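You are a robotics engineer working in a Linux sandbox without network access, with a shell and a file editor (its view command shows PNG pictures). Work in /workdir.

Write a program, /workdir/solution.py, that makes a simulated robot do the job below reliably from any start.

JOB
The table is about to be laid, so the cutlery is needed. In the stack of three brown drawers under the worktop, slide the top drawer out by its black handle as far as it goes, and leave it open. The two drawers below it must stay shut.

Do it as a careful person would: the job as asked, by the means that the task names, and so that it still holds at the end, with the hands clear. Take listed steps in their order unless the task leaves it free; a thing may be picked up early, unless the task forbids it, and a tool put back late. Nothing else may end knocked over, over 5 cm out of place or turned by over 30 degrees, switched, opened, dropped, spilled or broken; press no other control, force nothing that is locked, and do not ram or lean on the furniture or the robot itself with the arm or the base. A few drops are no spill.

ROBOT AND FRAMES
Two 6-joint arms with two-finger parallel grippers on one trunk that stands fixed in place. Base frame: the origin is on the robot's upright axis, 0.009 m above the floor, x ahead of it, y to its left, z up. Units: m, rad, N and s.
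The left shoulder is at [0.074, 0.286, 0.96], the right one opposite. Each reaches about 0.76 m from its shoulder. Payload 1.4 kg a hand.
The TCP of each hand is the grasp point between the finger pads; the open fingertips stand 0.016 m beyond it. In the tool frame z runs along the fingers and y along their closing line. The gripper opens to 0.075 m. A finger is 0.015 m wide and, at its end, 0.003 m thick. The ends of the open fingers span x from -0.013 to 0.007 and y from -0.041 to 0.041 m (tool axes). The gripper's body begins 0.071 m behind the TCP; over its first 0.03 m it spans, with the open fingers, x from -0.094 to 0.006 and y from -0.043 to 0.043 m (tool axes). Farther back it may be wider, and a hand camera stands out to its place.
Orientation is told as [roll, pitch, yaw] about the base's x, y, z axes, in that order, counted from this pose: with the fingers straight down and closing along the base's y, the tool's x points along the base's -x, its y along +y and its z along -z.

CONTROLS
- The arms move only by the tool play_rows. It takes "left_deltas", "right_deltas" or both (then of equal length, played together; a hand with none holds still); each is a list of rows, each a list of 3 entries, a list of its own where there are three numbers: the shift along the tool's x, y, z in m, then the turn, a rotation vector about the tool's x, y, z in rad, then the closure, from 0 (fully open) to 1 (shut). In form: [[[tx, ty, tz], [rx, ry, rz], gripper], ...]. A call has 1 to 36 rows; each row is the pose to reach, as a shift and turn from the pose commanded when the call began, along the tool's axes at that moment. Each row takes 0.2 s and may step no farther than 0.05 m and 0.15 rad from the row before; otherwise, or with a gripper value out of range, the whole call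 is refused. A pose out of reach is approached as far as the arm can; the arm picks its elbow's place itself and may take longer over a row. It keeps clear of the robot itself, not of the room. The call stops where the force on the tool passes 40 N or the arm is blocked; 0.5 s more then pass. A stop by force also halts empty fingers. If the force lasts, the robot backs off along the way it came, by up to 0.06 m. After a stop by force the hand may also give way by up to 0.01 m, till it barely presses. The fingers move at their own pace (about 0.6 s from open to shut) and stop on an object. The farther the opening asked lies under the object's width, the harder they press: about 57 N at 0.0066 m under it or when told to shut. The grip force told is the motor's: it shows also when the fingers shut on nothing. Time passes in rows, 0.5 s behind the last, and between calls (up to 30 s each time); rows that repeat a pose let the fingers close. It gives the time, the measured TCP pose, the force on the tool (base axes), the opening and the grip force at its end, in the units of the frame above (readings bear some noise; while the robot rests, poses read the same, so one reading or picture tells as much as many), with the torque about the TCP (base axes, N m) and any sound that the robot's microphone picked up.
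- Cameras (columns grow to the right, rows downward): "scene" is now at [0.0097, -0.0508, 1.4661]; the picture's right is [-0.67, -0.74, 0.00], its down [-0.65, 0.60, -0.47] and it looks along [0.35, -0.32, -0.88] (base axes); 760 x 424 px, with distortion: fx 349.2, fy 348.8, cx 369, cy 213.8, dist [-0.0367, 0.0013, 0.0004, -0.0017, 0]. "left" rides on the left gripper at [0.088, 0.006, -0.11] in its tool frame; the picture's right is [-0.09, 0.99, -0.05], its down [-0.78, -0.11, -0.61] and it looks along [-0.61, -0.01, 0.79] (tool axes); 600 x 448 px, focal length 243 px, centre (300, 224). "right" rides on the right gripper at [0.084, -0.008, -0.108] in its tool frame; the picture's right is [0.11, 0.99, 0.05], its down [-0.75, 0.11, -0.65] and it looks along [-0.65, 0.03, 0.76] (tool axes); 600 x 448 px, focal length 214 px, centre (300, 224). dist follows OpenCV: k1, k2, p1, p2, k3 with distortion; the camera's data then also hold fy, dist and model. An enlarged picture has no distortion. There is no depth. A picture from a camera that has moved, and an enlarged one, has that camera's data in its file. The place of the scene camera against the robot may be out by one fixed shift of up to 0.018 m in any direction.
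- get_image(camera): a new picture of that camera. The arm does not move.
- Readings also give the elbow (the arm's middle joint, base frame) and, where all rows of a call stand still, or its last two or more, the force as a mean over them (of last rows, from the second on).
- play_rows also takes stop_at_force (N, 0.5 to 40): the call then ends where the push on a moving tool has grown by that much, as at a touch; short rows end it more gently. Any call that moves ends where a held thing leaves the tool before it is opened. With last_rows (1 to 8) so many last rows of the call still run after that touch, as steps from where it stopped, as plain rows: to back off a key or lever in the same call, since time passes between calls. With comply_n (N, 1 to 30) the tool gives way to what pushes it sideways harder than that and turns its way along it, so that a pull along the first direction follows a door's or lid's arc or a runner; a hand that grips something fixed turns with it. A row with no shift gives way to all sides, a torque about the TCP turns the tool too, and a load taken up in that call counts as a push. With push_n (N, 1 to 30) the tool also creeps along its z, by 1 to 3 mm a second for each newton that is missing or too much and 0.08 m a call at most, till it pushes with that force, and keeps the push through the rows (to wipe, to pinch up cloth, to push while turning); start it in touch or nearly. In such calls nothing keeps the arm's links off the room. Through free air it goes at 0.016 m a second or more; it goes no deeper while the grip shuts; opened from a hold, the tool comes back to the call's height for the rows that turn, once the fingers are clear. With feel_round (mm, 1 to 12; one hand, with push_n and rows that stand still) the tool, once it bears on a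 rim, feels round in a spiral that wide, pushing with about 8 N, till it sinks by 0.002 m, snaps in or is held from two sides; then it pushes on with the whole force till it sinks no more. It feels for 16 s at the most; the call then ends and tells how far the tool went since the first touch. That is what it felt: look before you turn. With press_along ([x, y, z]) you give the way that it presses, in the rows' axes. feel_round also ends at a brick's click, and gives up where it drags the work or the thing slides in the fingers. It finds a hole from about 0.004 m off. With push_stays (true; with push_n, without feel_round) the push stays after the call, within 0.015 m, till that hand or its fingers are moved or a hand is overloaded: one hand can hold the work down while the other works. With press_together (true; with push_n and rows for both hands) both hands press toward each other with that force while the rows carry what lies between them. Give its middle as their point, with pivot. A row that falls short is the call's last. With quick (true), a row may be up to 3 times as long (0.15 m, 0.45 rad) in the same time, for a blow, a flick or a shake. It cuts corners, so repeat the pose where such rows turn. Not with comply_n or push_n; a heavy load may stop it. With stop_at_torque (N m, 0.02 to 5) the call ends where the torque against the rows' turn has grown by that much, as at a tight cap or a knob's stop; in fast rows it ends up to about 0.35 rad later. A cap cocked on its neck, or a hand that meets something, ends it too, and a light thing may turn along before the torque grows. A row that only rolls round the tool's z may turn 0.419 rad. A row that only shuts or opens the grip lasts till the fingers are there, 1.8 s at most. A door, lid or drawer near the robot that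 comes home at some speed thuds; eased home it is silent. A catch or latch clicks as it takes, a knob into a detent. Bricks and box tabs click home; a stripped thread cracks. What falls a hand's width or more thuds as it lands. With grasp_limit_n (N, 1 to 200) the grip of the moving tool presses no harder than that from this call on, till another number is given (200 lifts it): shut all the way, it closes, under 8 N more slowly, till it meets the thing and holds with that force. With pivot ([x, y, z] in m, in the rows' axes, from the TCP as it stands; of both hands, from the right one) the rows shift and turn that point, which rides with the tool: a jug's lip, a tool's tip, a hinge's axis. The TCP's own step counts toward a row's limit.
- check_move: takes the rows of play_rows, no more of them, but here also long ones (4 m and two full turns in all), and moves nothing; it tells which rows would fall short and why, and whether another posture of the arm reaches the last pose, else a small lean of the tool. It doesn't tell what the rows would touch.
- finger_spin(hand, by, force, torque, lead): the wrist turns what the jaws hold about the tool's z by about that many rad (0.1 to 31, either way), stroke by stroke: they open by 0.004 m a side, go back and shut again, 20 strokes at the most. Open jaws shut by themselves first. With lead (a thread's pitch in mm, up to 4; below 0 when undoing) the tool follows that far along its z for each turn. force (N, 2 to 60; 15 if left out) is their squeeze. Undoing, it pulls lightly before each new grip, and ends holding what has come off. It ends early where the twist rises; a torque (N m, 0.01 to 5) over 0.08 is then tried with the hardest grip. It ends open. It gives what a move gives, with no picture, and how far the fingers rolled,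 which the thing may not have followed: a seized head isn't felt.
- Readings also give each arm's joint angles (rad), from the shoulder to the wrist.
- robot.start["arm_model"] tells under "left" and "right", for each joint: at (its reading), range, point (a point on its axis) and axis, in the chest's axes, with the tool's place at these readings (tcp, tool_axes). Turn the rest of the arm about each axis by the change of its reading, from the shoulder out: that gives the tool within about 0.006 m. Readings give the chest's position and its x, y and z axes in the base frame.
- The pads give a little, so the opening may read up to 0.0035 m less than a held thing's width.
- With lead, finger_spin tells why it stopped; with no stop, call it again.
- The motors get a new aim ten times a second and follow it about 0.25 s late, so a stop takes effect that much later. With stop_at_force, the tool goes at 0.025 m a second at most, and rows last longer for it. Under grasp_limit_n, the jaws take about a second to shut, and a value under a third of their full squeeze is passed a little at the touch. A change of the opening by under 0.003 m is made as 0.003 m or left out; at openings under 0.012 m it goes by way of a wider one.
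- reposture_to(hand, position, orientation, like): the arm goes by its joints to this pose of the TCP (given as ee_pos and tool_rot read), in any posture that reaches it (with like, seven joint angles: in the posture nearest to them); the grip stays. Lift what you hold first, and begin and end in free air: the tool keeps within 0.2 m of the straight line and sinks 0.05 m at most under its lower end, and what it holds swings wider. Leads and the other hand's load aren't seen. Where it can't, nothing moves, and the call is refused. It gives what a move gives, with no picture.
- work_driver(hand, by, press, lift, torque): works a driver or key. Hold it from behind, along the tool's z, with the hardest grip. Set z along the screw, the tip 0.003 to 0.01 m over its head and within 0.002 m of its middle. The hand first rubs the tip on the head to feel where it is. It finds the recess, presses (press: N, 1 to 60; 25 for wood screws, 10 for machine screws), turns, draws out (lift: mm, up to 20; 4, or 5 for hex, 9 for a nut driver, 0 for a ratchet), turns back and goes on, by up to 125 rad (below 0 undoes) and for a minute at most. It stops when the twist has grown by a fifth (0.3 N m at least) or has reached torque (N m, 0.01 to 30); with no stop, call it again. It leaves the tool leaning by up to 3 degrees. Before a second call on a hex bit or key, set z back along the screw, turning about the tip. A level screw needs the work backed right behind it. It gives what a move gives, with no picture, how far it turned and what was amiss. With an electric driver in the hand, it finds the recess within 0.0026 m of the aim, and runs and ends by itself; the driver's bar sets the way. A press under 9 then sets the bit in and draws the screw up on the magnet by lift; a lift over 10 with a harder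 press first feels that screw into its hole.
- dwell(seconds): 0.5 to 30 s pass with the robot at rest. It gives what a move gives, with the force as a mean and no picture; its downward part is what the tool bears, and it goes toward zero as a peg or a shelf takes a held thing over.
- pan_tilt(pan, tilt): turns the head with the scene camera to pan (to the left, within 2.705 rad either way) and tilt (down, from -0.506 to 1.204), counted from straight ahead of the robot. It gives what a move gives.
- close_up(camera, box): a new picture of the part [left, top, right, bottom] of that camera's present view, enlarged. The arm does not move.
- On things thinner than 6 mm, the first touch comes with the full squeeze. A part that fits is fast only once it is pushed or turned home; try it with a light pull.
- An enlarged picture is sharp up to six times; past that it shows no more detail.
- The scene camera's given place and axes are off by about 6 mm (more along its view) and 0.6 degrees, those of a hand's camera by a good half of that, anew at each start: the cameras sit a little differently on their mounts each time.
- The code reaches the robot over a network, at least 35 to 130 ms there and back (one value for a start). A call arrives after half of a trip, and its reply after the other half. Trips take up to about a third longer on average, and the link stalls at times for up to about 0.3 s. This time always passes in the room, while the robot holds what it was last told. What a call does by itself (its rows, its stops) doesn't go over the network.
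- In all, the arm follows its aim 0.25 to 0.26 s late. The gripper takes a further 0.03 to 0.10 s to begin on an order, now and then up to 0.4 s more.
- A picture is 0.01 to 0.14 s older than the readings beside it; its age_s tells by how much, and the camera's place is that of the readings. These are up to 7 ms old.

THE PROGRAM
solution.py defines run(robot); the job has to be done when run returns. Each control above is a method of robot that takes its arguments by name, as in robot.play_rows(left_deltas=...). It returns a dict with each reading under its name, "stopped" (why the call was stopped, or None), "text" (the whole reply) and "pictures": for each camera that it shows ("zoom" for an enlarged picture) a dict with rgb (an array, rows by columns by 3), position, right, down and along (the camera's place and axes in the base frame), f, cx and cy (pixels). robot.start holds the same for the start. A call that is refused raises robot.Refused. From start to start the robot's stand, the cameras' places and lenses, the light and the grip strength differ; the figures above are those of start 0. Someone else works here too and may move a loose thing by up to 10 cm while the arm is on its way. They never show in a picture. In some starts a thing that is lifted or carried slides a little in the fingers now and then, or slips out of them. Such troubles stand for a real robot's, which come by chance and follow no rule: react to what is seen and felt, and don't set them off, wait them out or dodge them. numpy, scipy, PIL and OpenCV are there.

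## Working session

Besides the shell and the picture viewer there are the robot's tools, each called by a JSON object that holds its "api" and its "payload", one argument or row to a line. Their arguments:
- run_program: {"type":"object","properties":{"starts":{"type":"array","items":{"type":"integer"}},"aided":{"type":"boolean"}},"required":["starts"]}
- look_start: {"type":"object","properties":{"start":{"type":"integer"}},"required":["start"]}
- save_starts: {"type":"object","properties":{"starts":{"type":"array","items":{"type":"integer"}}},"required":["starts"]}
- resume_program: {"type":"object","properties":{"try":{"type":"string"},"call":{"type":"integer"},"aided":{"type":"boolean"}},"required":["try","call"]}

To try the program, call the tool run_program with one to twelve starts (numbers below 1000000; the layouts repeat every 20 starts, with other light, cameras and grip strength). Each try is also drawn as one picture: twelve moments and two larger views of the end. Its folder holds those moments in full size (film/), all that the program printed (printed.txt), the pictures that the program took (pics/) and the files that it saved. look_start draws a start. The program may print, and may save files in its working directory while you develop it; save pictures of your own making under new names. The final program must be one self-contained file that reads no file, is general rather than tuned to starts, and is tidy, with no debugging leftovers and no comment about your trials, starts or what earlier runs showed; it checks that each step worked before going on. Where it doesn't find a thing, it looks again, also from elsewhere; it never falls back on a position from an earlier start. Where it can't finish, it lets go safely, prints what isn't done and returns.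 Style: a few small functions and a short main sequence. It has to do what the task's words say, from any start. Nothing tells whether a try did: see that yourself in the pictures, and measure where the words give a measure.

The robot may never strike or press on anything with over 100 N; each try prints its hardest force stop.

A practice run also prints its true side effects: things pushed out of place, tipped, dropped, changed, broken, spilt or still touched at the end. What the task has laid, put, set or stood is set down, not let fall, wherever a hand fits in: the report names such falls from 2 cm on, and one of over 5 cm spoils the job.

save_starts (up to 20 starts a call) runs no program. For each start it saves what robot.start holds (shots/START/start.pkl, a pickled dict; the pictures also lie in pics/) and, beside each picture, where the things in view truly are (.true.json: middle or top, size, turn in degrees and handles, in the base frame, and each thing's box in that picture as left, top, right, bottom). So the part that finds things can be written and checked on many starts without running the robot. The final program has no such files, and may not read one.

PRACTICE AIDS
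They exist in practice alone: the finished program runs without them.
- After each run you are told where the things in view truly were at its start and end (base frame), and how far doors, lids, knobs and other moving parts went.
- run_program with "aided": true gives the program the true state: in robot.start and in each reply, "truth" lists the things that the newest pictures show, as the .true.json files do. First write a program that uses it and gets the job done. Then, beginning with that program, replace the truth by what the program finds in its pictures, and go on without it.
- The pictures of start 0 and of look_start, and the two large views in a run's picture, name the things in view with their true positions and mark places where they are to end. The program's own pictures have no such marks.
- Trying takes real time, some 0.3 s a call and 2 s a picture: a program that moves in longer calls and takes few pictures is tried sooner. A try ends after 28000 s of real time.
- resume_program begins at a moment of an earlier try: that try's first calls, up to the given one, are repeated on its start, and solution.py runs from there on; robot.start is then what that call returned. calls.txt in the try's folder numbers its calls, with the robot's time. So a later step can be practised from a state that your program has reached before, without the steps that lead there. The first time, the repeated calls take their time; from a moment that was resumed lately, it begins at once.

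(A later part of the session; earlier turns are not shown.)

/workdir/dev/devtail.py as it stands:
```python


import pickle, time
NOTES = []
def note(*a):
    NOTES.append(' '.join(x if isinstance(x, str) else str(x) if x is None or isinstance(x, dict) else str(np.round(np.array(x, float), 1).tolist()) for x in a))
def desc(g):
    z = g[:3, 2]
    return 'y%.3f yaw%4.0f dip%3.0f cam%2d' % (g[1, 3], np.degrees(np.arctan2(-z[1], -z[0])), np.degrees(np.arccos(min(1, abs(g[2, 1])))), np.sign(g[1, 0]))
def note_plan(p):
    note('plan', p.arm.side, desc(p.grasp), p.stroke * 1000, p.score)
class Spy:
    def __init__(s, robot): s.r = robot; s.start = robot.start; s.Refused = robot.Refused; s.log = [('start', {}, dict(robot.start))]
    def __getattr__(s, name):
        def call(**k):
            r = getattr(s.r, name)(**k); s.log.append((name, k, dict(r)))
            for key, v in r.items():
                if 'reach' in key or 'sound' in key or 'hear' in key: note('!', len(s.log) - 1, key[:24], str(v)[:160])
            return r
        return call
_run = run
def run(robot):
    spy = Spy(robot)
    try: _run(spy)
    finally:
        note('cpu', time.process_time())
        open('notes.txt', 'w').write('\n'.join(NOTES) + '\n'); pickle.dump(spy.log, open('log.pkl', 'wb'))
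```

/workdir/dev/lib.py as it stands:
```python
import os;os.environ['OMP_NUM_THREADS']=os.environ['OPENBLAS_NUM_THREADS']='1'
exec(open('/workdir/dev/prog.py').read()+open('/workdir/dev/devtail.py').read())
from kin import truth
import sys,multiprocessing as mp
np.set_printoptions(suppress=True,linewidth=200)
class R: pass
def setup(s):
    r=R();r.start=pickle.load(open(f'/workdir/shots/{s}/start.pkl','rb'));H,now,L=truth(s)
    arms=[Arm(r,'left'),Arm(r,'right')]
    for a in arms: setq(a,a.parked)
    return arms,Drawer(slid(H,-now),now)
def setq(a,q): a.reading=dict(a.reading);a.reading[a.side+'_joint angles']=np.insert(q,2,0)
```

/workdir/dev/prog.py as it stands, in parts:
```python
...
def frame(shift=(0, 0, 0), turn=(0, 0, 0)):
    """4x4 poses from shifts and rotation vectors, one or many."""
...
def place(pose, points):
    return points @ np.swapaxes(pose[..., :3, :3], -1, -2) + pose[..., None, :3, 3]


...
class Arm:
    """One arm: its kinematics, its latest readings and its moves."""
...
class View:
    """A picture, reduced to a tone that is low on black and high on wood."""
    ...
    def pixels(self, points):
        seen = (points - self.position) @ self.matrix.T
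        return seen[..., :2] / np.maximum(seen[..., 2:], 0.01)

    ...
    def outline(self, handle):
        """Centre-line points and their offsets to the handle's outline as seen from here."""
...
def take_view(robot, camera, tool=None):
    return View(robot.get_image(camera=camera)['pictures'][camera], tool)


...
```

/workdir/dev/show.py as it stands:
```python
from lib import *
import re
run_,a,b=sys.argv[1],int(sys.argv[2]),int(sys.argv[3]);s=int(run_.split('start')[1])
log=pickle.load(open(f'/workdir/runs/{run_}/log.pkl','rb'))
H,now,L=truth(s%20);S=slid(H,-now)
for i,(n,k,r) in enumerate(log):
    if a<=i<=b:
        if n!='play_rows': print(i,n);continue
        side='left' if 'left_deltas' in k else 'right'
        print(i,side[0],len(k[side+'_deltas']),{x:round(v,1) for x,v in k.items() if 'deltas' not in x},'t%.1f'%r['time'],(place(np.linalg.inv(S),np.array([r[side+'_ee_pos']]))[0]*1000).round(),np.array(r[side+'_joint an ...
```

{"api": "run_program", "payload": {
  "starts": [12,1,6,10]
}}

```text
start 12: the program ran to its end; ended at 121 s after 56 calls; force stops 0; side effects: none; picture: runs/007_start12/film.png
truly, at the start (base frame, m): cutlery drawer middle [0.699, 0.421, 0.742], slid to 0.0 (shut 0.0, open 0.39); slice of bread middle [0.405, 0.315, 0.929]; dinner plate middle [0.463, 0.321, 0.923], turned -85.0 degrees; slice of bread middle [0.518, 0.326, 0.929]
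truly, at the end (base frame, m): cutlery drawer middle [0.708, 0.031, 0.742], slid to 0.39 (shut 0.0, open 0.39); carafe middle [0.412, 0.59, 1.036], turned -138.0 degrees; slice of bread middle [0.405, 0.315, 0.929]; dinner plate middle [0.463, 0.321, 0.923], turned -85.0 degrees; slice of bread middle [0.518, 0.326, 0.929]; water jug middle [0.45, 0.793, 1.016], turned 11.0 degrees; wine glass middle [0.555, 0.667, 1.021], turned -109.0 degrees
truly, parts that move: cutlery drawer slides from 0 (shut) to 390 (open) mm: 0 at the start, 0 to 390 on the way, 390 at the end; middle drawer slides from 0 (shut) to 390 (open) mm: 0 at the start, 0 to 0 on the way, 0 at the end
The top drawer stands at its stop, 0.397 m out.

start 1: the program ran to its end; ended at 208 s after 103 calls; force stops 0; side effects: none; picture: runs/007_start1/film.png
truly, at the start (base frame, m): cutlery drawer middle [0.828, -0.219, 0.735], slid to 0.0 (shut 0.0, open 0.39); sink stopper middle [0.519, -0.451, 0.917], turned 114.0 degrees; drying rack link middle [0.541, -0.647, 0.907], turned to -0.0 degrees (shut 0.0, open 85.0); drying rack link middle [0.518, -0.676, 0.907], turned to -0.0 degrees (shut 0.0, open 85.0); drying rack link middle [0.565, -0.618, 0.907], turned to -0.0 degrees (shut 0.0, open 85.0); drying rack link middle [0.494, -0.706, 0.907], turned to -0.0 degrees (shut 0.0, open 85.0); dish soap bar middle [0.605, -0.356, 0.923], turned 111.0 degrees; soap dish middle [0.605, -0.356, 0.91], turned 109.0 degrees; sponge middle [0.612, -0.523, 0.92]; drying rack link middle [0.589, -0.588, 0.907], turned to 0.0 degrees (shut 0.0, open 85.0); drying rack link middle [0.471, -0.735, 0.907], turned to -0.0 degrees (shut 0.0, open 85.0); drying rack link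 middle [0.447, -0.764, 0.907], turned to 0.0 degrees (shut 0.0, open 85.0); drying rack link middle [0.424, -0.794, 0.907], turned to 0.0 degrees (shut 0.0, open 85.0); drying rack link middle [0.353, -0.882, 0.907], turned to -0.0 degrees (shut 0.0, open 85.0)
truly, at the end (base frame, m): cutlery drawer middle [0.536, 0.016, 0.735], slid to 0.3746 (shut 0.0, open 0.39); sink stopper middle [0.519, -0.451, 0.917], turned 114.0 degrees; drying rack link middle [0.494, -0.706, 0.907], turned to -0.0 degrees (shut 0.0, open 85.0); drying rack link middle [0.518, -0.676, 0.907], turned to -0.0 degrees (shut 0.0, open 85.0); drying rack link middle [0.471, -0.735, 0.907], turned to -0.0 degrees (shut 0.0, open 85.0); drying rack link middle [0.541, -0.647, 0.907], turned to -0.0 degrees (shut 0.0, open 85.0); drying rack link middle [0.447, -0.764, 0.907], turned to 0.0 degrees (shut 0.0, open 85.0); drying rack link middle [0.565, -0.618, 0.907], turned to -0.0 degrees (shut 0.0, open 85.0); drying rack link middle [0.424, -0.794, 0.907], turned to 0.0 degrees (shut 0.0, open 85.0); drying rack link middle [0.589, -0.588, 0.907], turned to 0.0 degrees (shut 0.0, open 85.0); drying rack link middle [0.4, -0.823, 0.907], turned to -0.0 degrees (shut 0.0, open 85.0); sponge middle [0.612, -0.523, 0.92]; dish soap bar middle [0.605, -0.356, 0.923], turned 111.0 degrees; soap dish middle [0.605, -0.356, 0.91], turned 109.0 degrees; roll-up drying rack middle [0.377, -0.852, 0.907], turned 141.0 degrees
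truly, parts that move: cutlery drawer slides from 0 (shut) to 390 (open) mm: 0 at the start, 0 to 374.6 on the way, 374.6 at the end; drying rack link turns from 0 (shut) to 85 (open) degrees: -0 at the start, -0 to -0 on the way, -0 at the end; drying rack link turns from 0 (shut) to 85 (open) degrees: -0 at the start, -0 to -0 on the way, -0 at the end; drying rack link turns from 0 (shut) to 85 (open) degrees: -0 at the start, -0 to -0 on the way, -0 at the end; drying rack link turns from 0 (shut) to 85 (open) degrees: -0 at the start, -0 to -0 on the way, -0 at the end; drying rack link turns from 0 (shut) to 85 (open) degrees: 0 at the start, 0 to 0 on the way, 0 at the end; drying rack link turns from 0 (shut) to 85 (open) degrees: -0 at the start, -0 to -0 on the way, -0 at the end; drying rack link turns from 0 (shut) to 85 (open) degrees: 0 at the start, 0 to 0 on the way, 0 at the end
The top drawer stands at its stop, 0.377 m out.

start 6: the program ran to its end; ended at 77 s after 38 calls; force stops 0; side effects: none; picture: runs/007_start6/film.png
truly, at the start (base frame, m): cutlery drawer middle [0.658, 0.444, 0.732], slid to 0.0 (shut 0.0, open 0.39); slice of bread middle [0.389, 0.413, 0.919]; carafe middle [0.362, 0.634, 1.025], turned -109.0 degrees; dinner plate middle [0.426, 0.368, 0.913], turned -141.0 degrees; slice of bread middle [0.461, 0.324, 0.919]; wine glass middle [0.512, 0.612, 1.01], turned -104.0 degrees; water jug middle [0.421, 0.824, 1.005], turned 10.0 degrees
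truly, at the end (base frame, m): cutlery drawer middle [0.655, 0.054, 0.732], slid to 0.39 (shut 0.0, open 0.39); slice of bread middle [0.389, 0.413, 0.919]; carafe middle [0.362, 0.634, 1.025], turned -109.0 degrees; dinner plate middle [0.426, 0.368, 0.913], turned -141.0 degrees; slice of bread middle [0.461, 0.324, 0.919]; wine glass middle [0.512, 0.612, 1.01], turned -104.0 degrees; water jug middle [0.421, 0.824, 1.005], turned 10.0 degrees
truly, parts that move: cutlery drawer slides from 0 (shut) to 390 (open) mm: 0 at the start, 0 to 390 on the way, 390 at the end; middle drawer slides from 0 (shut) to 390 (open) mm: 0 at the start, 0 to 0 on the way, 0 at the end
The top drawer stands at its stop, 0.401 m out.

start 10: the program ran to its end; ended at 75 s after 37 calls; force stops 0; side effects: none; picture: runs/007_start10/film.png
truly, at the start (base frame, m): cutlery drawer middle [0.523, -0.663, 0.744], slid to 0.0 (shut 0.0, open 0.39); sink stopper middle [0.183, -0.516, 0.926], turned 112.0 degrees; sponge middle [0.198, -0.674, 0.928]; dish soap bar middle [0.315, -0.596, 0.932], turned 127.0 degrees; soap dish middle [0.315, -0.596, 0.919], turned 125.0 degrees; drying rack link middle [0.085, -0.714, 0.916], turned to 0.0 degrees (shut 0.0, open 85.0); drying rack link middle [0.047, -0.715, 0.916], turned to -0.0 degrees (shut 0.0, open 85.0); drying rack link middle [0.01, -0.716, 0.916], turned to -0.0 degrees (shut 0.0, open 85.0); drying rack link middle [-0.028, -0.716, 0.916], turned to -0.0 degrees (shut 0.0, open 85.0); drying rack link middle [-0.065, -0.717, 0.916], turned to -0.0 degrees (shut 0.0, open 85.0); tumbler middle [0.254, -0.827, 0.958], turned 102.0 degrees; drying rack link middle [-0.103, -0.718, 0.916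], turned to -0.0 degrees (shut 0.0, open 85.0); cereal bowl middle [0.506, -0.545, 0.946], turned 138.0 degrees; drying rack link middle [-0.14, -0.718, 0.916], turned to 0.0 degrees (shut 0.0, open 85.0); drying rack link middle [-0.178, -0.719, 0.916], turned to 0.0 degrees (shut 0.0, open 85.0); drying rack link middle [-0.216, -0.719, 0.916], turned to -0.0 degrees (shut 0.0, open 85.0)
truly, at the end (base frame, m): cutlery drawer middle [0.516, -0.273, 0.744], slid to 0.39 (shut 0.0, open 0.39); sink stopper middle [0.183, -0.516, 0.926], turned 112.0 degrees; dish soap bar middle [0.315, -0.596, 0.932], turned 127.0 degrees; soap dish middle [0.315, -0.596, 0.919], turned 125.0 degrees; sponge middle [0.198, -0.674, 0.928]; drying rack link middle [0.085, -0.714, 0.916], turned to 0.0 degrees (shut 0.0, open 85.0); drying rack link middle [0.047, -0.715, 0.916], turned to -0.0 degrees (shut 0.0, open 85.0); drying rack link middle [0.01, -0.716, 0.916], turned to -0.0 degrees (shut 0.0, open 85.0); cereal bowl middle [0.506, -0.545, 0.946], turned 138.0 degrees; whisk middle [0.263, -0.288, 0.741], turned -83.0 degrees; tongs middle [0.355, -0.311, 0.729], turned -91.0 degrees; tumbler middle [0.254, -0.827, 0.958], turned 102.0 degrees; teaspoon middle [0.45, -0.257, 0.726], turned -86.0 degrees; teaspoon middle [0.485, -0.26, 0.726], turned -86.0 degrees
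truly, parts that move: cutlery drawer slides from 0 (shut) to 390 (open) mm: 0 at the start, 0 to 390 on the way, 390 at the end; drying rack link turns from 0 (shut) to 85 (open) degrees: 0 at the start, 0 to 0 on the way, 0 at the end; drying rack link turns from 0 (shut) to 85 (open) degrees: -0 at the start, -0 to -0 on the way, -0 at the end; drying rack link turns from 0 (shut) to 85 (open) degrees: -0 at the start, -0 to -0 on the way, -0 at the end; drying rack link turns from 0 (shut) to 85 (open) degrees: -0 at the start, -0 to -0 on the way, -0 at the end; drying rack link turns from 0 (shut) to 85 (open) degrees: -0 at the start, -0 to -0 on the way, -0 at the end; drying rack link turns from 0 (shut) to 85 (open) degrees: -0 at the start, -0 to -0 on the way, -0 at the end; drying rack link turns from 0 (shut) to 85 (open) degrees: 0 at the start, 0 to 0 on the way, 0 at the end
The top drawer stands at its stop, 0.393 m out.
```

```bash
cd /workdir/runs; for d in 007_*; do echo == $d; cut -c1-170 $d/notes.txt; done
```

```text
== 007_start1
stack 201.6 [629.9, -61.6, 830.0] 7.0
fit 1.0 [630.8, -61.1, 828.0] yaw 141.4 d [-0.4, -0.9, -2.0] tilt [0.0, -0.0, -0.0] match 95.5
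plan left y-0.035 yaw -13 dip 40 cam 1 413.0 15.9
route [107.2, 61.4] 61.4 len 2.6 2.5
route [65.3, 65.3] 65.3 len 0.4 0.3
fit 2.0 [651.0, -72.4, 813.1] yaw 141.4 d [-22.8, -3.8, -14.9] tilt [1.8, -1.3, 0.4] match 84.6
plan left y-0.035 yaw -12 dip 30 cam 1 393.3 13.5
fit 3.0 [652.9, -73.6, 813.4] yaw 141.4 d [-2.3, -0.2, 0.3] tilt [2.3, -1.3, 0.7] match 82.1
at [2.7, -0.9, 0.5]
closed [1.2, -7.6, -0.8] 12.3
draw 0.0 5.0 > 1.0 8.0 [10.5, 4.4, 3.1] soft 1.2 turn [0.7, 0.8, 2.5] 11.7 None
draw 0.0 9.1 > 0.5 8.5 [2.3, 1.7, 1.8] soft 1.1 turn [1.4, 1.4, 2.8] 11.4 None
draw 0.0 13.7 > 0.2 8.7 [-5.3, -1.7, 0.1] soft 1.1 turn [1.8, 1.6, 3.4] 11.2 None
draw 0.0 18.5 > 0.8 9.5 [4.7, 3.5, 3.3] soft 1.1 turn [1.7, 1.9, 3.3] 11.1 None
draw 0.0 22.8 > 0.5 10.1 [-10.4, 0.3, 0.2] soft 1.1 turn [2.0, 1.8, 3.2] 11.1 None
draw 0.0 27.3 > 0.6 10.7 [0.4, 5.2, 4.2] soft 1.1 turn [1.9, 1.8, 3.1] 11.1 None
draw 0.0 31.8 > 0.5 11.1 [-14.7, 0.4, 3.4] soft 1.1 turn [2.4, 1.6, 3.0] 10.9 None
draw 0.0 36.4 > 0.7 11.8 [-14.1, 1.6, 4.0] soft 1.2 turn [2.5, 1.6, 2.8] 10.9 None
draw 0.0 40.8 > 0.8 12.6 [-9.9, 3.6, 5.5] soft 1.2 turn [2.4, 1.8, 2.7] 10.9 None
eased [14.7, 5.1, 4.9] None
jump [-0.1, -2.1, -2.2]
route [6.9, 106.8] 6.9 len 3.3 3.1
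fit 1.0 [630.9, -60.7, 828.0] yaw 141.6 d [-187.9, -0.4, 0.0] tilt [0.0, -0.0, -0.0] match 92.9
plan left y-0.035 yaw -12 dip 30 cam 1 393.2 13.3
route [107.0, 67.9] 67.9 len 2.8 2.8
route [73.6, 71.8] 71.8 len 0.3 0.3
fit 2.0 [653.3, -71.7, 811.5] yaw 141.4 d [0.8, -1.8, -2.0] tilt [1.6, -1.3, 0.9] match 85.1
plan left y-0.035 yaw -12 dip 30 cam 1 393.2 13.3
fit 3.0 [654.9, -73.8, 812.0] yaw 141.4 d [-2.6, 0.6, 0.5] tilt [2.4, -1.0, 0.8] match 82.0
at [0.4, -1.3, 2.1]
closed [0.5, -10.5, 1.1] 15.3
draw 0.0 5.0 > 1.1 8.2 [12.0, 1.6, 4.0] soft 1.1 turn [1.0, 1.5, 3.3] 14.0 None
draw 0.0 9.0 > 0.0 8.2 [-2.6, -1.2, 0.2] soft 1.1 turn [1.8, 1.9, 4.3] 13.5 None
draw 0.0 14.0 > -0.1 8.2 [-8.4, -3.5, -0.2] soft 1.1 turn [2.8, 2.0, 5.4] 12.7 None
draw 0.0 19.0 > 0.8 8.9 [-7.8, -1.4, 0.6] soft 1.1 turn [3.6, 1.6, 5.9] 12.3 None
draw 0.0 23.3 > 1.3 10.2 [-0.6, 2.3, 4.1] soft 1.1 turn [2.7, 2.3, 5.7] 12.5 None
draw 0.0 27.1 > 0.4 10.6 [-12.4, -1.2, 0.6] soft 1.1 turn [3.7, 1.5, 6.3] 12.0 None
draw 0.0 31.7 > 1.0 11.6 [3.6, 5.8, 4.4] soft 1.1 turn [3.3, 1.8, 6.4] 12.0 None
draw 0.0 35.8 > 0.5 12.1 [-7.1, 1.5, 4.5] soft 1.1 turn [3.6, 1.9, 6.6] 11.8 None
draw 0.0 40.4 > 0.5 12.5 [-18.1, 0.3, 2.9] soft 1.1 turn [4.0, 1.7, 7.0] 11.6 None
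draw 0.0 45.0 > 1.9 14.4 [-0.2, 6.2, 7.2] soft 1.1 turn [3.6, 2.6, 6.7] 11.7 None
eased [10.0, 3.9, 1.8] None
jump [2.6, 0.1, -6.4]
route [5.1, 106.8] 5.1 len 3.3 3.1
fit 1.0 [631.0, -60.4, 828.0] yaw 141.4 d [-187.8, -0.7, 0.0] tilt [-0.0, 0.0, -0.0] match 92.9
plan left y-0.035 yaw -11 dip 20 cam 1 373.5 13.3
route [108.6, 74.0] 74.0 len 3.0 3.0
route [78.8, 72.7] 72.7 len 0.3 0.3
fit 2.0 [655.9, -72.2, 808.8] yaw 141.4 d [0.1, -1.8, -3.2] tilt [1.5, -1.3, 1.4] match 81.1
plan left y-0.035 yaw -11 dip 20 cam 1 373.5 13.3
fit 3.0 [658.1, -74.0, 809.1] yaw 141.4 d [-2.9, 0.0, 0.3] tilt [2.1, -1.2, 1.5] match 77.4
at [-1.0, -1.5, -0.0]
closed [-1.6, -7.1, 0.3] 10.5
draw 0.0 5.0 > 0.5 7.7 [8.2, 2.9, 3.2] soft 1.0 turn [-0.0, -0.0, 0.9] 10.4 None
draw 0.0 9.5 > 0.8 8.5 [-4.5, -1.8, 0.8] soft 1.0 turn [0.3, 0.3, 0.8] 10.4 None
draw 0.0 13.7 > 0.1 8.6 [-6.1, 0.4, 0.5] soft 1.0 turn [0.4, 0.2, 0.9] 10.4 None
draw 0.0 18.6 > 0.3 8.9 [-7.0, 0.3, 1.9] soft 1.0 turn [0.8, 0.2, 0.9] 10.3 None
draw 0.0 23.3 > 0.5 9.4 [3.2, 5.3, 5.9] soft 1.0 turn [1.0, 0.5, 1.0] 10.3 None
draw 0.0 27.8 > 0.7 10.0 [-4.4, 4.7, 5.2] soft 1.0 turn [1.8, 0.4, 0.8] 10.1 None
draw 0.0 32.1 > 0.4 10.4 [-7.9, 3.9, 3.9] soft 1.0 turn [1.9, 0.4, 0.8] 10.1 None
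draw 0.0 36.7 > 0.9 11.3 [-3.6, 6.4, 6.4] soft 1.0 turn [2.1, 0.5, 0.9] 10.1 None
draw 0.0 40.8 > 2.3 13.6 [-10.2, 4.3, 6.0] soft 1.0 turn [2.4, 0.5, 0.8] 10.1 None
draw 0.0 43.4 > 4.9 18.5 [-13.4, 2.8, 5.0] soft 1.0 turn [2.6, 1.9, 0.6] 10.1 None
draw 60.0 38.6 > 74.3 92.8 [-8.7, -0.3, 5.6] soft 1.3 turn [2.7, 2.4, 0.1] 10.1 None
draw 60.0 27.3 > 72.6 165.5 [-7.4, -0.2, 3.7] soft 1.4 turn [2.5, 1.6, -0.1] 10.1 None
draw 60.0 18.1 > 65.6 231.1 [-3.4, 0.1, 3.8] soft 1.4 turn [1.8, 0.4, -0.3] 10.1 None
draw 60.0 14.1 > 62.8 293.8 [-5.9, -0.8, 0.5] soft 1.3 turn [1.3, -0.4, -0.4] 10.3 None
draw 60.0 12.1 > 61.6 355.4 [-4.1, -0.7, 0.7] soft 1.2 turn [0.8, -0.8, -0.8] 10.3 None
draw 24.6 10.7 > 24.9 380.3 [-5.6, 1.3, 0.0] soft 1.1 turn [0.5, -0.9, -1.0] 10.3 None
eased [0.5, -2.8, 2.2] None
jump [1.0, 0.7, -0.6]
route [18.6, 106.8] 18.6 len 3.9 3.5
fit 1.0 [343.9, 168.1, 828.0] yaw 141.5 d [179.2, -0.2, 0.0] tilt [-0.0, -0.0, 0.0] match 81.3
plan left y-0.035 yaw -34 dip 30 cam 1 45.8 17.2
route [108.7, 100.1] 100.1 len 1.6 1.5
route [101.9, 44.5] 44.5 len 0.5 0.4
fit 2.0 [363.6, 149.4, 823.6] yaw 141.4 d [2.6, 9.2, 14.5] tilt [1.3, -0.1, 3.6] match 70.1
plan left y-0.035 yaw -34 dip 30 cam 1 45.8 16.9
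fit 3.0 [364.0, 154.6, 817.4] yaw 141.4 d [2.9, -4.3, -6.2] tilt [-1.4, -1.9, 1.9] match 66.6
at [0.6, -0.6, 0.1]
closed [1.4, -2.3, 0.0] 10.0
draw 0.0 5.0 > 0.2 374.4 [-3.0, -3.7, 1.7] soft 1.2 turn [0.1, -0.1, 0.1] 10.0 None
draw 0.0 9.8 > 0.6 375.0 [-4.6, -2.7, 2.9] soft 1.2 turn [0.3, -0.4, -0.1] 10.0 None
draw 0.0 14.3 > 3.1 378.1 [-5.2, -0.9, 6.4] soft 1.2 turn [0.9, -0.3, 0.1] 9.9 None
eased [0.9, -0.5, 1.9] None
jump [0.1, -0.1, 0.0]
route [14.3, 106.8] 14.3 len 2.3 2.1
fit 1.0 [341.9, 170.1, 828.0] yaw 140.9 d [182.0, -0.5, 0.0] tilt [-0.0, -0.0, 0.0] match 83.2
cpu 61.2
== 007_start10
stack 229.6 [518.5, -436.5, 830.0] 3.5
fit 1.0 [520.4, -436.4, 829.7] yaw 91.2 d [0.1, -1.9, -0.3] tilt [0.0, 0.0, 0.0] match 93.1
plan right y0.035 yaw  48 dip 40 cam 1 396.7 12.9
route [47.8, 51.2] 47.8 len 2.2 1.9
route [55.2, 58.2] 55.2 len 0.5 0.5
fit 2.0 [524.6, -432.1, 829.0] yaw 91.2 d [4.2, -4.2, -0.7] tilt [1.4, -0.4, 0.9] match 91.0
plan right y0.035 yaw  48 dip 40 cam 1 396.7 12.9
fit 3.0 [523.7, -433.1, 828.1] yaw 91.2 d [-0.9, 0.9, -0.9] tilt [1.4, 0.1, 0.9] match 90.0
at [-1.6, -0.5, 0.4]
closed [-1.6, -1.1, 1.1] 10.0
draw 0.0 5.0 > 3.4 6.9 [-1.6, 2.7, 0.9] soft 2.6 turn [-0.3, -0.5, -0.4] 9.7 None
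draw 0.0 8.7 > 1.5 8.4 [-7.1, 4.4, 2.6] soft 2.7 turn [-0.4, -0.5, -0.4] 9.7 None
draw 0.0 13.2 > 1.7 10.1 [-10.8, 3.6, 1.8] soft 2.6 turn [-0.5, -0.2, -0.6] 9.7 None
draw 0.0 17.5 > 1.4 11.5 [-14.5, 0.0, 0.5] soft 2.6 turn [-0.4, -0.2, -0.7] 9.7 None
draw 0.0 22.0 > 5.6 17.0 [-13.9, 2.5, -0.3] soft 2.6 turn [-0.0, -0.1, -1.0] 10.0 None
draw 0.0 24.9 > 25.1 42.2 [-5.7, 6.4, 3.8] soft 2.7 turn [-0.3, -0.6, -1.3] 9.7 None
draw 60.0 15.4 > 77.0 119.2 [-5.6, 5.0, 3.2] soft 2.8 turn [-1.3, -1.5, -0.6] 10.0 None
draw 60.0 9.4 > 67.1 186.3 [-7.4, 3.8, 1.4] soft 3.0 turn [-0.9, -0.8, -0.6] 9.7 None
draw 60.0 7.0 > 59.3 245.7 [-7.9, 1.8, 0.5] soft 3.2 turn [-1.0, -0.5, -0.5] 9.7 None
draw 60.0 7.2 > 59.3 305.0 [-9.5, 2.2, -0.4] soft 3.3 turn [-1.1, -0.5, -0.4] 10.0 None
draw 60.0 7.4 > 59.2 364.2 [-10.4, 2.6, -0.3] soft 3.3 turn [-1.1, -0.3, -0.2] 9.7 None
draw 15.8 7.6 > 14.7 379.0 [-12.5, 3.5, 0.5] soft 3.3 turn [-1.1, -0.2, -0.3] 9.7 None
draw 0.0 13.0 > 11.2 390.2 [-3.9, -4.2, -0.8] soft 3.4 turn [-1.9, -1.4, 0.6] 10.0 None
draw 0.0 14.6 > 8.9 399.1 [-4.4, -7.7, -2.6] soft 3.4 turn [-2.1, -1.1, 0.8] 10.0 None
draw 0.0 17.0 > 0.6 399.7 [-20.4, -0.9, -1.2] soft 3.3 turn [-1.4, -0.1, 0.3] 10.0 None
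draw 0.0 21.8 > 1.1 400.8 [-19.3, -4.7, -2.3] soft 3.3 turn [-1.0, -0.4, 0.0] 9.7 None
eased [8.9, -5.7, -1.2] None
jump [0.0, 0.1, -0.2]
route [15.7, 49.4] 15.7 len 3.4 2.7
fit 1.0 [513.0, -47.3, 829.7] yaw 91.2 d [197.6, -1.0, 0.0] tilt [-0.0, -0.0, 0.0] match 88.9
cpu 18.4
== 007_start12
stack 230.0 [713.3, 197.7, 830.0] 3.5
fit 1.0 [714.0, 194.5, 829.6] yaw -88.6 d [3.2, 0.6, -0.4] tilt [-0.0, -0.0, 0.0] match 96.2
plan left y-0.065 yaw -50 dip 10 cam-1 79.3 2.2
route [18.4, 58.5] 18.4 len 3.7 2.8
route [60.5, 56.2] 56.2 len 0.3 0.3
fit 2.0 [709.6, 192.3, 828.6] yaw -88.6 d [2.1, -4.5, -1.0] tilt [-0.8, 0.6, -4.7] match 86.6
plan left y-0.065 yaw -50 dip 10 cam-1 79.3 2.6
fit 3.0 [708.6, 188.9, 828.7] yaw -88.6 d [3.3, -1.1, 0.1] tilt [-0.1, -0.3, -4.7] match 76.8
at [-0.5, -0.6, 1.0]
closed [-1.6, 4.4, 1.5] 10.1
draw 0.0 5.0 > 4.2 7.7 [-1.3, 3.2, -1.0] soft 4.3 turn [0.1, -0.2, 0.4] 10.1 None
draw 0.0 9.0 > 2.3 10.0 [-4.9, 0.9, -0.5] soft 4.3 turn [0.1, 0.2, 0.6] 10.1 None
draw 0.0 13.5 > 2.0 12.0 [-14.8, -5.1, 1.7] soft 4.3 turn [0.1, -0.2, 0.6] 10.1 None
draw 0.0 18.0 > 2.4 14.4 [-20.4, -7.5, 4.4] soft 4.3 turn [0.0, -0.1, 0.6] 10.1 None
draw 0.0 22.5 > 28.9 43.3 [-14.6, -0.2, 2.2] soft 4.4 turn [0.6, -3.9, -0.2] 10.4 None
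draw 39.5 15.9 > 79.2 122.5 [-6.5, 0.3, 2.9] soft 4.4 turn [1.5, -6.9, -1.1] 10.4 None
eased [-0.9, -3.8, 2.4] None
jump [-5.2, 1.4, -4.4]
route [13.1, 15.5] 13.1 len 3.8 3.1
fit 1.0 [717.0, 69.9, 829.6] yaw -88.5 d [-66.8, 0.0, 0.0] tilt [0.0, 0.0, -0.0] match 93.5
plan right y-0.065 yaw -40 dip 10 cam-1 291.8 16.5
route [107.5, 90.9] 90.9 len 3.3 3.2
route [92.4, 59.5] 59.5 len 0.3 0.3
fit 2.0 [710.8, 69.0, 846.9] yaw -88.6 d [-4.8, -0.6, 18.1] tilt [-1.2, -0.5, -3.5] match 85.8
plan right y-0.065 yaw -40 dip 10 cam-1 291.8 16.7
fit 3.0 [712.0, 65.1, 844.6] yaw -88.6 d [4.0, 1.0, -2.3] tilt [-0.0, -1.6, -4.4] match 84.8
at [-0.3, 0.7, 0.8]
closed [-0.6, -0.8, 1.6] 9.9
draw 0.0 5.0 > 5.1 133.2 [1.1, -12.4, 4.0] soft 4.3 turn [-0.2, -0.5, -1.0] 9.9 None
draw 0.0 8.8 > 3.6 136.9 [-2.3, -8.7, 2.6] soft 4.3 turn [-0.5, 0.1, -1.1] 9.6 None
draw 0.0 13.0 > 9.1 146.0 [-5.9, -6.6, 3.2] soft 4.3 turn [-0.5, 1.1, -1.1] 9.6 None
draw 0.0 15.8 > 14.2 160.2 [-7.6, -0.8, 0.7] soft 4.3 turn [-1.1, 2.6, -0.9] 9.6 None
draw 60.0 12.5 > 71.1 231.3 [-6.4, 1.6, 0.6] soft 4.2 turn [-1.4, 2.0, -1.4] 9.6 None
draw 60.0 9.9 > 69.4 300.7 [-3.7, 0.5, 0.6] soft 4.2 turn [-1.0, 1.0, -1.6] 9.6 None
draw 60.0 7.6 > 64.5 365.2 [-5.6, -0.3, 0.7] soft 4.2 turn [-1.1, 0.4, -1.8] 9.6 None
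draw 14.8 6.6 > 15.8 381.0 [-4.2, 1.6, 0.0] soft 4.2 turn [-1.1, 0.1, -1.9] 9.6 None
draw 0.0 11.3 > 16.0 397.0 [-5.1, 3.2, 0.5] soft 4.2 turn [-1.0, -0.7, -1.9] 9.6 None
draw 0.0 12.5 > 7.5 404.5 [-9.8, 1.4, 1.0] soft 4.2 turn [-0.6, -0.6, -2.0] 9.6 None
draw 0.0 15.8 > 2.1 406.6 [-13.0, 5.0, 1.0] soft 4.2 turn [-0.5, -0.5, -2.1] 9.6 None
draw 0.0 20.3 > 1.9 408.5 [-19.1, -1.5, 1.2] soft 4.2 turn [-0.2, -0.5, -2.1] 9.6 None
eased [-1.2, -2.5, 0.5] None
jump [1.7, -0.4, -2.2]
route [5.3, 107.0] 5.3 len 3.6 3.1
fit 1.0 [723.5, -199.1, 829.6] yaw -88.3 d [202.2, 0.0, 0.0] tilt [0.0, 0.0, 0.0] match 67.6
cpu 29.7
== 007_start6
stack 235.0 [674.5, 219.5, 830.0] 7.0
fit 1.0 [672.3, 218.6, 830.1] yaw -90.5 d [0.9, -2.2, 0.1] tilt [-0.0, 0.0, 0.0] match 99.0
plan right y-0.065 yaw -25 dip 10 cam 1 413.0 15.8
route [107.8, 71.4] 71.4 len 3.1 3.0
route [72.5, 62.3] 62.3 len 0.3 0.3
fit 2.0 [647.4, 225.0, 822.5] yaw -90.5 d [-6.2, -24.9, -7.5] tilt [-1.5, 0.4, 1.0] match 79.1
plan right y-0.065 yaw -30 dip 10 cam 1 413.0 16.0
fit 3.0 [649.0, 225.7, 822.8] yaw -90.5 d [-0.7, 1.5, 0.2] tilt [-1.1, 0.8, 0.9] match 69.9
at [2.2, -0.9, -1.0]
closed [2.8, -6.7, 0.3] 11.0
draw 0.0 5.0 > 4.6 11.6 [9.0, -12.6, 3.9] soft 3.9 turn [0.8, 0.5, 2.1] 10.3 None
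draw 0.0 8.8 > 1.7 13.2 [0.6, -7.0, 2.0] soft 3.9 turn [0.8, 0.5, 2.3] 10.1 None
draw 0.0 13.4 > 1.6 14.8 [-2.9, -8.7, 3.9] soft 3.9 turn [0.8, -0.4, 2.7] 10.1 None
draw 0.0 18.0 > 2.3 17.1 [-12.0, -2.5, 0.0] soft 3.9 turn [1.0, -1.2, 2.8] 10.1 None
draw 0.0 22.4 > 2.8 19.9 [-11.1, -8.3, 2.8] soft 3.9 turn [1.4, -1.6, 2.7] 9.9 None
draw 0.0 26.7 > 4.2 24.1 [-15.7, -4.0, -0.7] soft 3.9 turn [1.9, -2.3, 2.0] 9.9 None
draw 0.0 30.6 > 7.8 31.9 [-11.7, -11.4, 2.5] soft 3.9 turn [2.3, -4.1, 1.3] 9.9 None
draw 0.0 33.6 > 8.7 40.6 [-11.8, -14.6, 2.5] soft 3.9 turn [2.8, -4.5, 1.0] 9.9 None
draw 0.0 36.4 > 10.7 51.3 [-14.0, -13.4, 2.0] soft 3.9 turn [3.0, -5.3, 0.6] 9.9 None
draw 0.0 38.6 > 12.9 64.2 [-8.2, -23.1, 7.6] soft 3.9 turn [2.8, -5.8, 0.5] 9.9 None
draw 60.0 35.3 > 80.6 144.8 [-11.2, -14.8, 1.7] soft 3.8 turn [2.8, -5.6, 0.0] 9.9 None
draw 60.0 29.9 > 88.9 233.7 [-7.4, -13.3, 3.9] soft 3.8 turn [2.2, -3.1, 0.6] 9.9 None
draw 60.0 22.3 > 87.6 321.4 [-5.9, -6.0, 0.3] soft 3.7 turn [1.5, -0.8, 1.1] 9.9 None
draw 58.6 14.8 > 80.6 402.0 [-5.6, -3.5, 1.4] soft 3.7 turn [0.8, 0.9, 1.2] 9.9 None
draw 0.0 13.8 > 5.3 407.3 [-12.1, 3.5, -0.8] soft 3.7 turn [0.5, 0.6, 1.3] 10.1 None
draw 0.0 17.3 > 1.4 408.7 [-18.6, 6.3, 0.6] soft 3.7 turn [0.4, 0.6, 1.5] 10.1 None
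draw 0.0 21.9 > 1.1 409.8 [-20.8, 11.6, -1.1] soft 3.7 turn [0.3, 0.4, 1.7] 10.1 None
eased [-1.9, 5.3, 0.2] None
jump [-1.2, -0.3, 0.3]
route [16.7, 106.8] 16.7 len 3.6 3.4
fit 1.0 [668.6, -175.7, 830.1] yaw -90.3 d [206.3, -0.0, 0.0] tilt [0.0, -0.0, 0.0] match 75.1
cpu 19.1
```

```bash
cd /workdir/dev; python3 show.py 007_start1 6 27; cat > ov.py <<'E'
from lib import *
def load(run_):
    log=pickle.load(open(f'/workdir/runs/{run_}/log.pkl','rb'))
    r=R();r.start=log[0][2];arms={s:Arm(r,s) for s in('left','right')};out=[]
    for i,(n,k,rep) in enumerate(log):
        if n=='play_rows':
            for a in arms.values():a.reading=rep
        if n=='get_image' and k['camera']!='scene':
            out.append((i,rep['pictures'][k['camera']],arms[k['camera']].pose))
    return log,out
if __name__=='__main__':
    import re,ast
    ims=[]
    for spec in sys.argv[1:]:
        run_,k=spec.split(':');k=int(k)
        log,P=load(run_)
        fits=[l for l in open(f'/workdir/runs/{run_}/notes.txt') if l.startswith('fit 3')][k]
        p,d,t=[np.array(ast.literal_eval(x)) for x in re.findall(r'\[.*?\]',fits)];yaw=float(fits.split('yaw ')[1].split()[0])
        H=frame(p/1000,[0,0,np.radians(yaw)]);row=[]
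        for i,pic,tool in P[3*k:3*k+3]:
            v=View(pic,tool);im=np.uint8(255*(pic['rgb']/255.)**.6);im=cv2.resize(im,None,fx=2,fy=2,interpolation=cv2.INTER_CUBIC)
            c,o=v.outline(H);px=v.pixels(place(tool@frame(turn=-np.radians(t))@np.linalg.inv(tool)@H,c+o))*2+.5
            for x in px:cv2.circle(im,tuple(np.int32(x.round())),0,(0,255,0),-1)
            cv2.circle(im,tuple(np.int32(v.pixels(tool[:3,3])*2)),3,(255,0,0),-1)
            m=np.clip(px.mean(0).astype(int)-[250,200],0,[700,396]);row.append(im[m[1]:m[1]+500,m[0]:m[0]+500])
        ims.append(np.hstack(row))
    cv2.imwrite('/workdir/pics/ov.png',np.vstack(ims)[...,::-1])
E
python3 ov.py 007_start1:0 007_start6:0
```

```text
6 l 28 {} t28.3 [104. -43. 141.] [0.29 0.77 1.17 0.41 1.12 1.3 ] [ 2.  0. -0.] 0.04 
7 get_image
8 l 7 {} t30.9 [ 94. -43.  66.] [0.29 0.89 1.28 0.17 1.1  1.31] [ 1. -0.  2.] 0.04 
9 get_image
10 l 5 {} t35.1 [ 39. -44.   2.] [ 0.32  1.2   1.06 -0.08  1.1   1.37] [8. 3. 3.] 0.04 
11 get_image
12 l 1 {} t39.2 [ 18. -43.  10.] [ 0.34  1.27  0.91 -0.04  1.1   1.38] [14.  5.  4.] 0.04 
13 l 4 {} t40.5 [ -4. -36.  -9.] [0.36 1.48 0.54 0.13 1.11 1.4 ] [-1.  0. -0.] 0.04 
14 l 4 {} t42.3 [ -6. -37.  -2.] [0.36 1.49 0.5  0.14 1.11 1.36] [4. 2. 2.] 0.0123 
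15 l 1 {} t43.1 [ -5. -37.  -3.] [0.35 1.5  0.48 0.14 1.09 1.32] [11.  4.  3.] 0.0117 
16 l 2 {} t44.1 [ -5. -38.  -3.] [0.35 1.51 0.48 0.12 1.07 1.32] [2. 2. 2.] 0.0114 
17 l 2 {} t45.0 [ -5. -39.  -4.] [0.35 1.51 0.49 0.11 1.06 1.31] [-5. -2.  0.] 0.0112 
18 l 2 {} t46.1 [ -4. -38.  -4.] [0.34 1.51 0.48 0.12 1.06 1.31] [5. 3. 3.] 0.0111 
19 l 2 {} t47.0 [ -3. -40.  -5.] [0.34 1.5  0.5  0.1  1.06 1.31] [-10.   0.   0.] 0.0111 
20 l 2 {} t48.0 [ -3. -40.  -6.] [0.34 1.5  0.52 0.09 1.06 1.31] [0. 5. 4.] 0.0111 
21 l 2 {} t49.0 [ -2. -43.  -7.] [0.34 1.49 0.54 0.06 1.06 1.32] [-15.   0.   3.] 0.0109 
22 l 2 {} t50.0 [ -2. -43.  -8.] [0.34 1.49 0.55 0.05 1.05 1.32] [-14.   2.   4.] 0.0109 
23 l 2 {} t51.0 [ -1. -44.  -9.] [0.33 1.49 0.55 0.06 1.05 1.32] [-10.   4.   6.] 0.0109 
24 l 9 {} t53.4 [ -4. -37.  -3.] [0.34 1.53 0.47 0.09 1.03 1.32] [15.  5.  5.] 0.0108 
25 l 4 {} t55.0 [ -5. -39.  -5.] [0.34 1.53 0.47 0.09 1.04 1.33] [2. 0. 2.] 0.0398 
26 l 4 {} t56.4 [ 35. -48. -10.] [ 0.3   1.29  0.96 -0.1   1.02  1.31] [-10.  -4.  -4.] 0.0398 
27 l 32 {} t65.4 [ 692. -145.  188.] [-0.83 -0.09  1.78  1.39  1.54 -0.43] [-2. -5.  3.] 0.0398 
```

View /workdir/pics/ov.png

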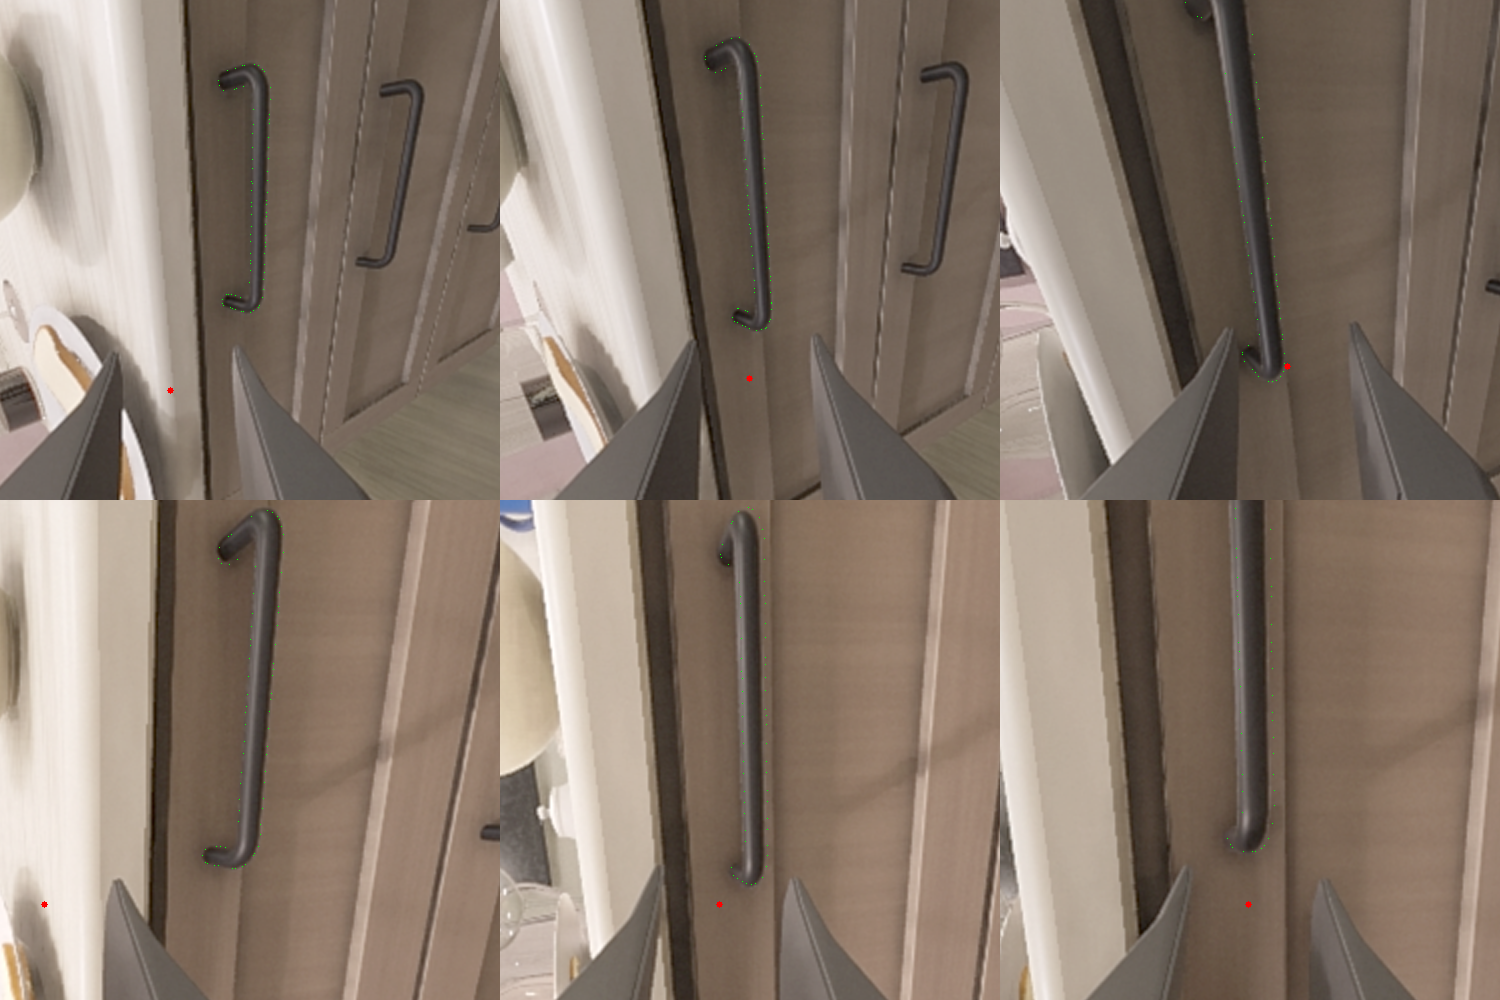

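```bash
cd /workdir; cat dev/prog.py dev/devtail.py > solution.py; cat >> solution.py <<'E'

def run(robot):
    ims=[]
    def snap():
        ims.append(robot.close_up(camera='left',box=[150,100,450,324])['pictures']['zoom']['rgb'][:440,:600])
        ov=take_view(robot,'scene');p=ov.pixels(np.array(robot.start['left_ee_pos']))
        ims.append(cv2.resize(robot.close_up(camera='scene',box=[int(p[0]-70),int(p[1]-40),int(p[0]+56),int(p[1]+52)])['pictures']['zoom']['rgb'],(ims[0].shape[1],ims[0].shape[0])))
    snap()
    r=robot.play_rows(left_deltas=[[[0,0,0],[0,0,0],1]]*4);print(robot.start['left_ee_pos'],r['left_ee_pos'],r['left_grip_width'])
    snap()
    r=robot.play_rows(left_deltas=[[[0,0,0],[0,0,0],1]]*4);print(r['left_ee_pos'],r['left_grip_width'])
    im=np.vstack([np.hstack(ims[:2]),np.hstack(ims[2:])]);cv2.imwrite('grip.png',np.uint8(255*(im/255.)**.6)[...,::-1])
E
grep -n "" runs/007_start1/calls.txt | sed -n 36,42p | cut -c1-120
```

```text
36:36 88.7 s play_rows
37:37 90.2 s play_rows
38:38 91.8 s play_rows
39:39 92.7 s play_rows
40:40 93.5 s play_rows
41:41 94.7 s play_rows
42:42 95.7 s play_rows
```

{"api": "resume_program", "payload": {
  "try": "007_start1",
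  "call": 13
}}

```text
start 1: the program ran to its end; ended at 44 s after 8 calls; force stops 0; side effects: drawer top is still touched; drawer top was not taken as far as it goes; picture: runs/008_start1/film.png
truly, at the start (base frame, m): cutlery drawer middle [0.828, -0.219, 0.735], slid to 0.0 (shut 0.0, open 0.39); sink stopper middle [0.519, -0.451, 0.917], turned 114.0 degrees; drying rack link middle [0.541, -0.647, 0.907], turned to -0.0 degrees (shut 0.0, open 85.0); drying rack link middle [0.518, -0.676, 0.907], turned to -0.0 degrees (shut 0.0, open 85.0); drying rack link middle [0.565, -0.618, 0.907], turned to -0.0 degrees (shut 0.0, open 85.0); drying rack link middle [0.494, -0.706, 0.907], turned to -0.0 degrees (shut 0.0, open 85.0); dish soap bar middle [0.605, -0.356, 0.923], turned 111.0 degrees; soap dish middle [0.605, -0.356, 0.91], turned 109.0 degrees; sponge middle [0.612, -0.523, 0.92]; drying rack link middle [0.589, -0.588, 0.907], turned to 0.0 degrees (shut 0.0, open 85.0); drying rack link middle [0.471, -0.735, 0.907], turned to -0.0 degrees (shut 0.0, open 85.0); drying rack link middle [0.447, -0.764, 0.907], turned to 0.0 degrees (shut 0.0, open 85.0); drying rack link middle [0.424, -0.794, 0.907], turned to 0.0 degrees (shut 0.0, open 85.0); drying rack link middle [0.353, -0.882, 0.907], turned to -0.0 degrees (shut 0.0, open 85.0)
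truly, at the end (base frame, m): cutlery drawer middle [0.828, -0.219, 0.735], slid to 0.0 (shut 0.0, open 0.39); dinner plate middle [0.887, -0.002, 0.916], turned 179.0 degrees; slice of bread middle [0.885, -0.058, 0.922]; cereal bowl middle [0.748, -0.236, 0.937], turned 130.0 degrees; slice of bread middle [0.887, 0.057, 0.922]; sink stopper middle [0.519, -0.451, 0.917], turned 114.0 degrees; soap dish middle [0.605, -0.356, 0.91], turned 109.0 degrees; dish soap bar middle [0.605, -0.356, 0.923], turned 111.0 degrees; middle drawer middle [0.829, -0.22, 0.511], slid to 0.0 (shut 0.0, open 0.39); drying rack link middle [0.494, -0.706, 0.907], turned to -0.0 degrees (shut 0.0, open 85.0); drying rack link middle [0.518, -0.676, 0.907], turned to -0.0 degrees (shut 0.0, open 85.0); drying rack link middle [0.471, -0.735, 0.907], turned to -0.0 degrees (shut 0.0, open 85.0); drying rack link middle [0.541, -0.647, 0.907], turned to -0.0 degrees (shut 0.0, open 85.0); drying rack link middle [0.447, -0.764, 0.907], turned to 0.0 degrees (shut 0.0, open 85.0); drying rack link middle [0.565, -0.618, 0.907], turned to -0.0 degrees (shut 0.0, open 85.0); drying rack link middle [0.424, -0.794, 0.907], turned to 0.0 degrees (shut 0.0, open 85.0)
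truly, parts that move: cutlery drawer slides from 0 (shut) to 390 (open) mm: 0 at the start, 0 to 0 on the way, 0 at the end; drying rack link turns from 0 (shut) to 85 (open) degrees: -0 at the start, -0 to -0 on the way, -0 at the end; drying rack link turns from 0 (shut) to 85 (open) degrees: -0 at the start, -0 to -0 on the way, -0 at the end; drying rack link turns from 0 (shut) to 85 (open) degrees: -0 at the start, -0 to -0 on the way, -0 at the end; drying rack link turns from 0 (shut) to 85 (open) degrees: -0 at the start, -0 to -0 on the way, -0 at the end; drying rack link turns from 0 (shut) to 85 (open) degrees: 0 at the start, 0 to 0 on the way, 0 at the end; drying rack link turns from 0 (shut) to 85 (open) degrees: -0 at the start, -0 to -0 on the way, -0 at the end; drying rack link turns from 0 (shut) to 85 (open) degrees: 0 at the start, 0 to 0 on the way, 0 at the end
[0.6737, -0.0487, 0.8143] [0.6768, -0.0488, 0.82] 0.0121
[0.6768, -0.0488, 0.8199] 0.0121
```

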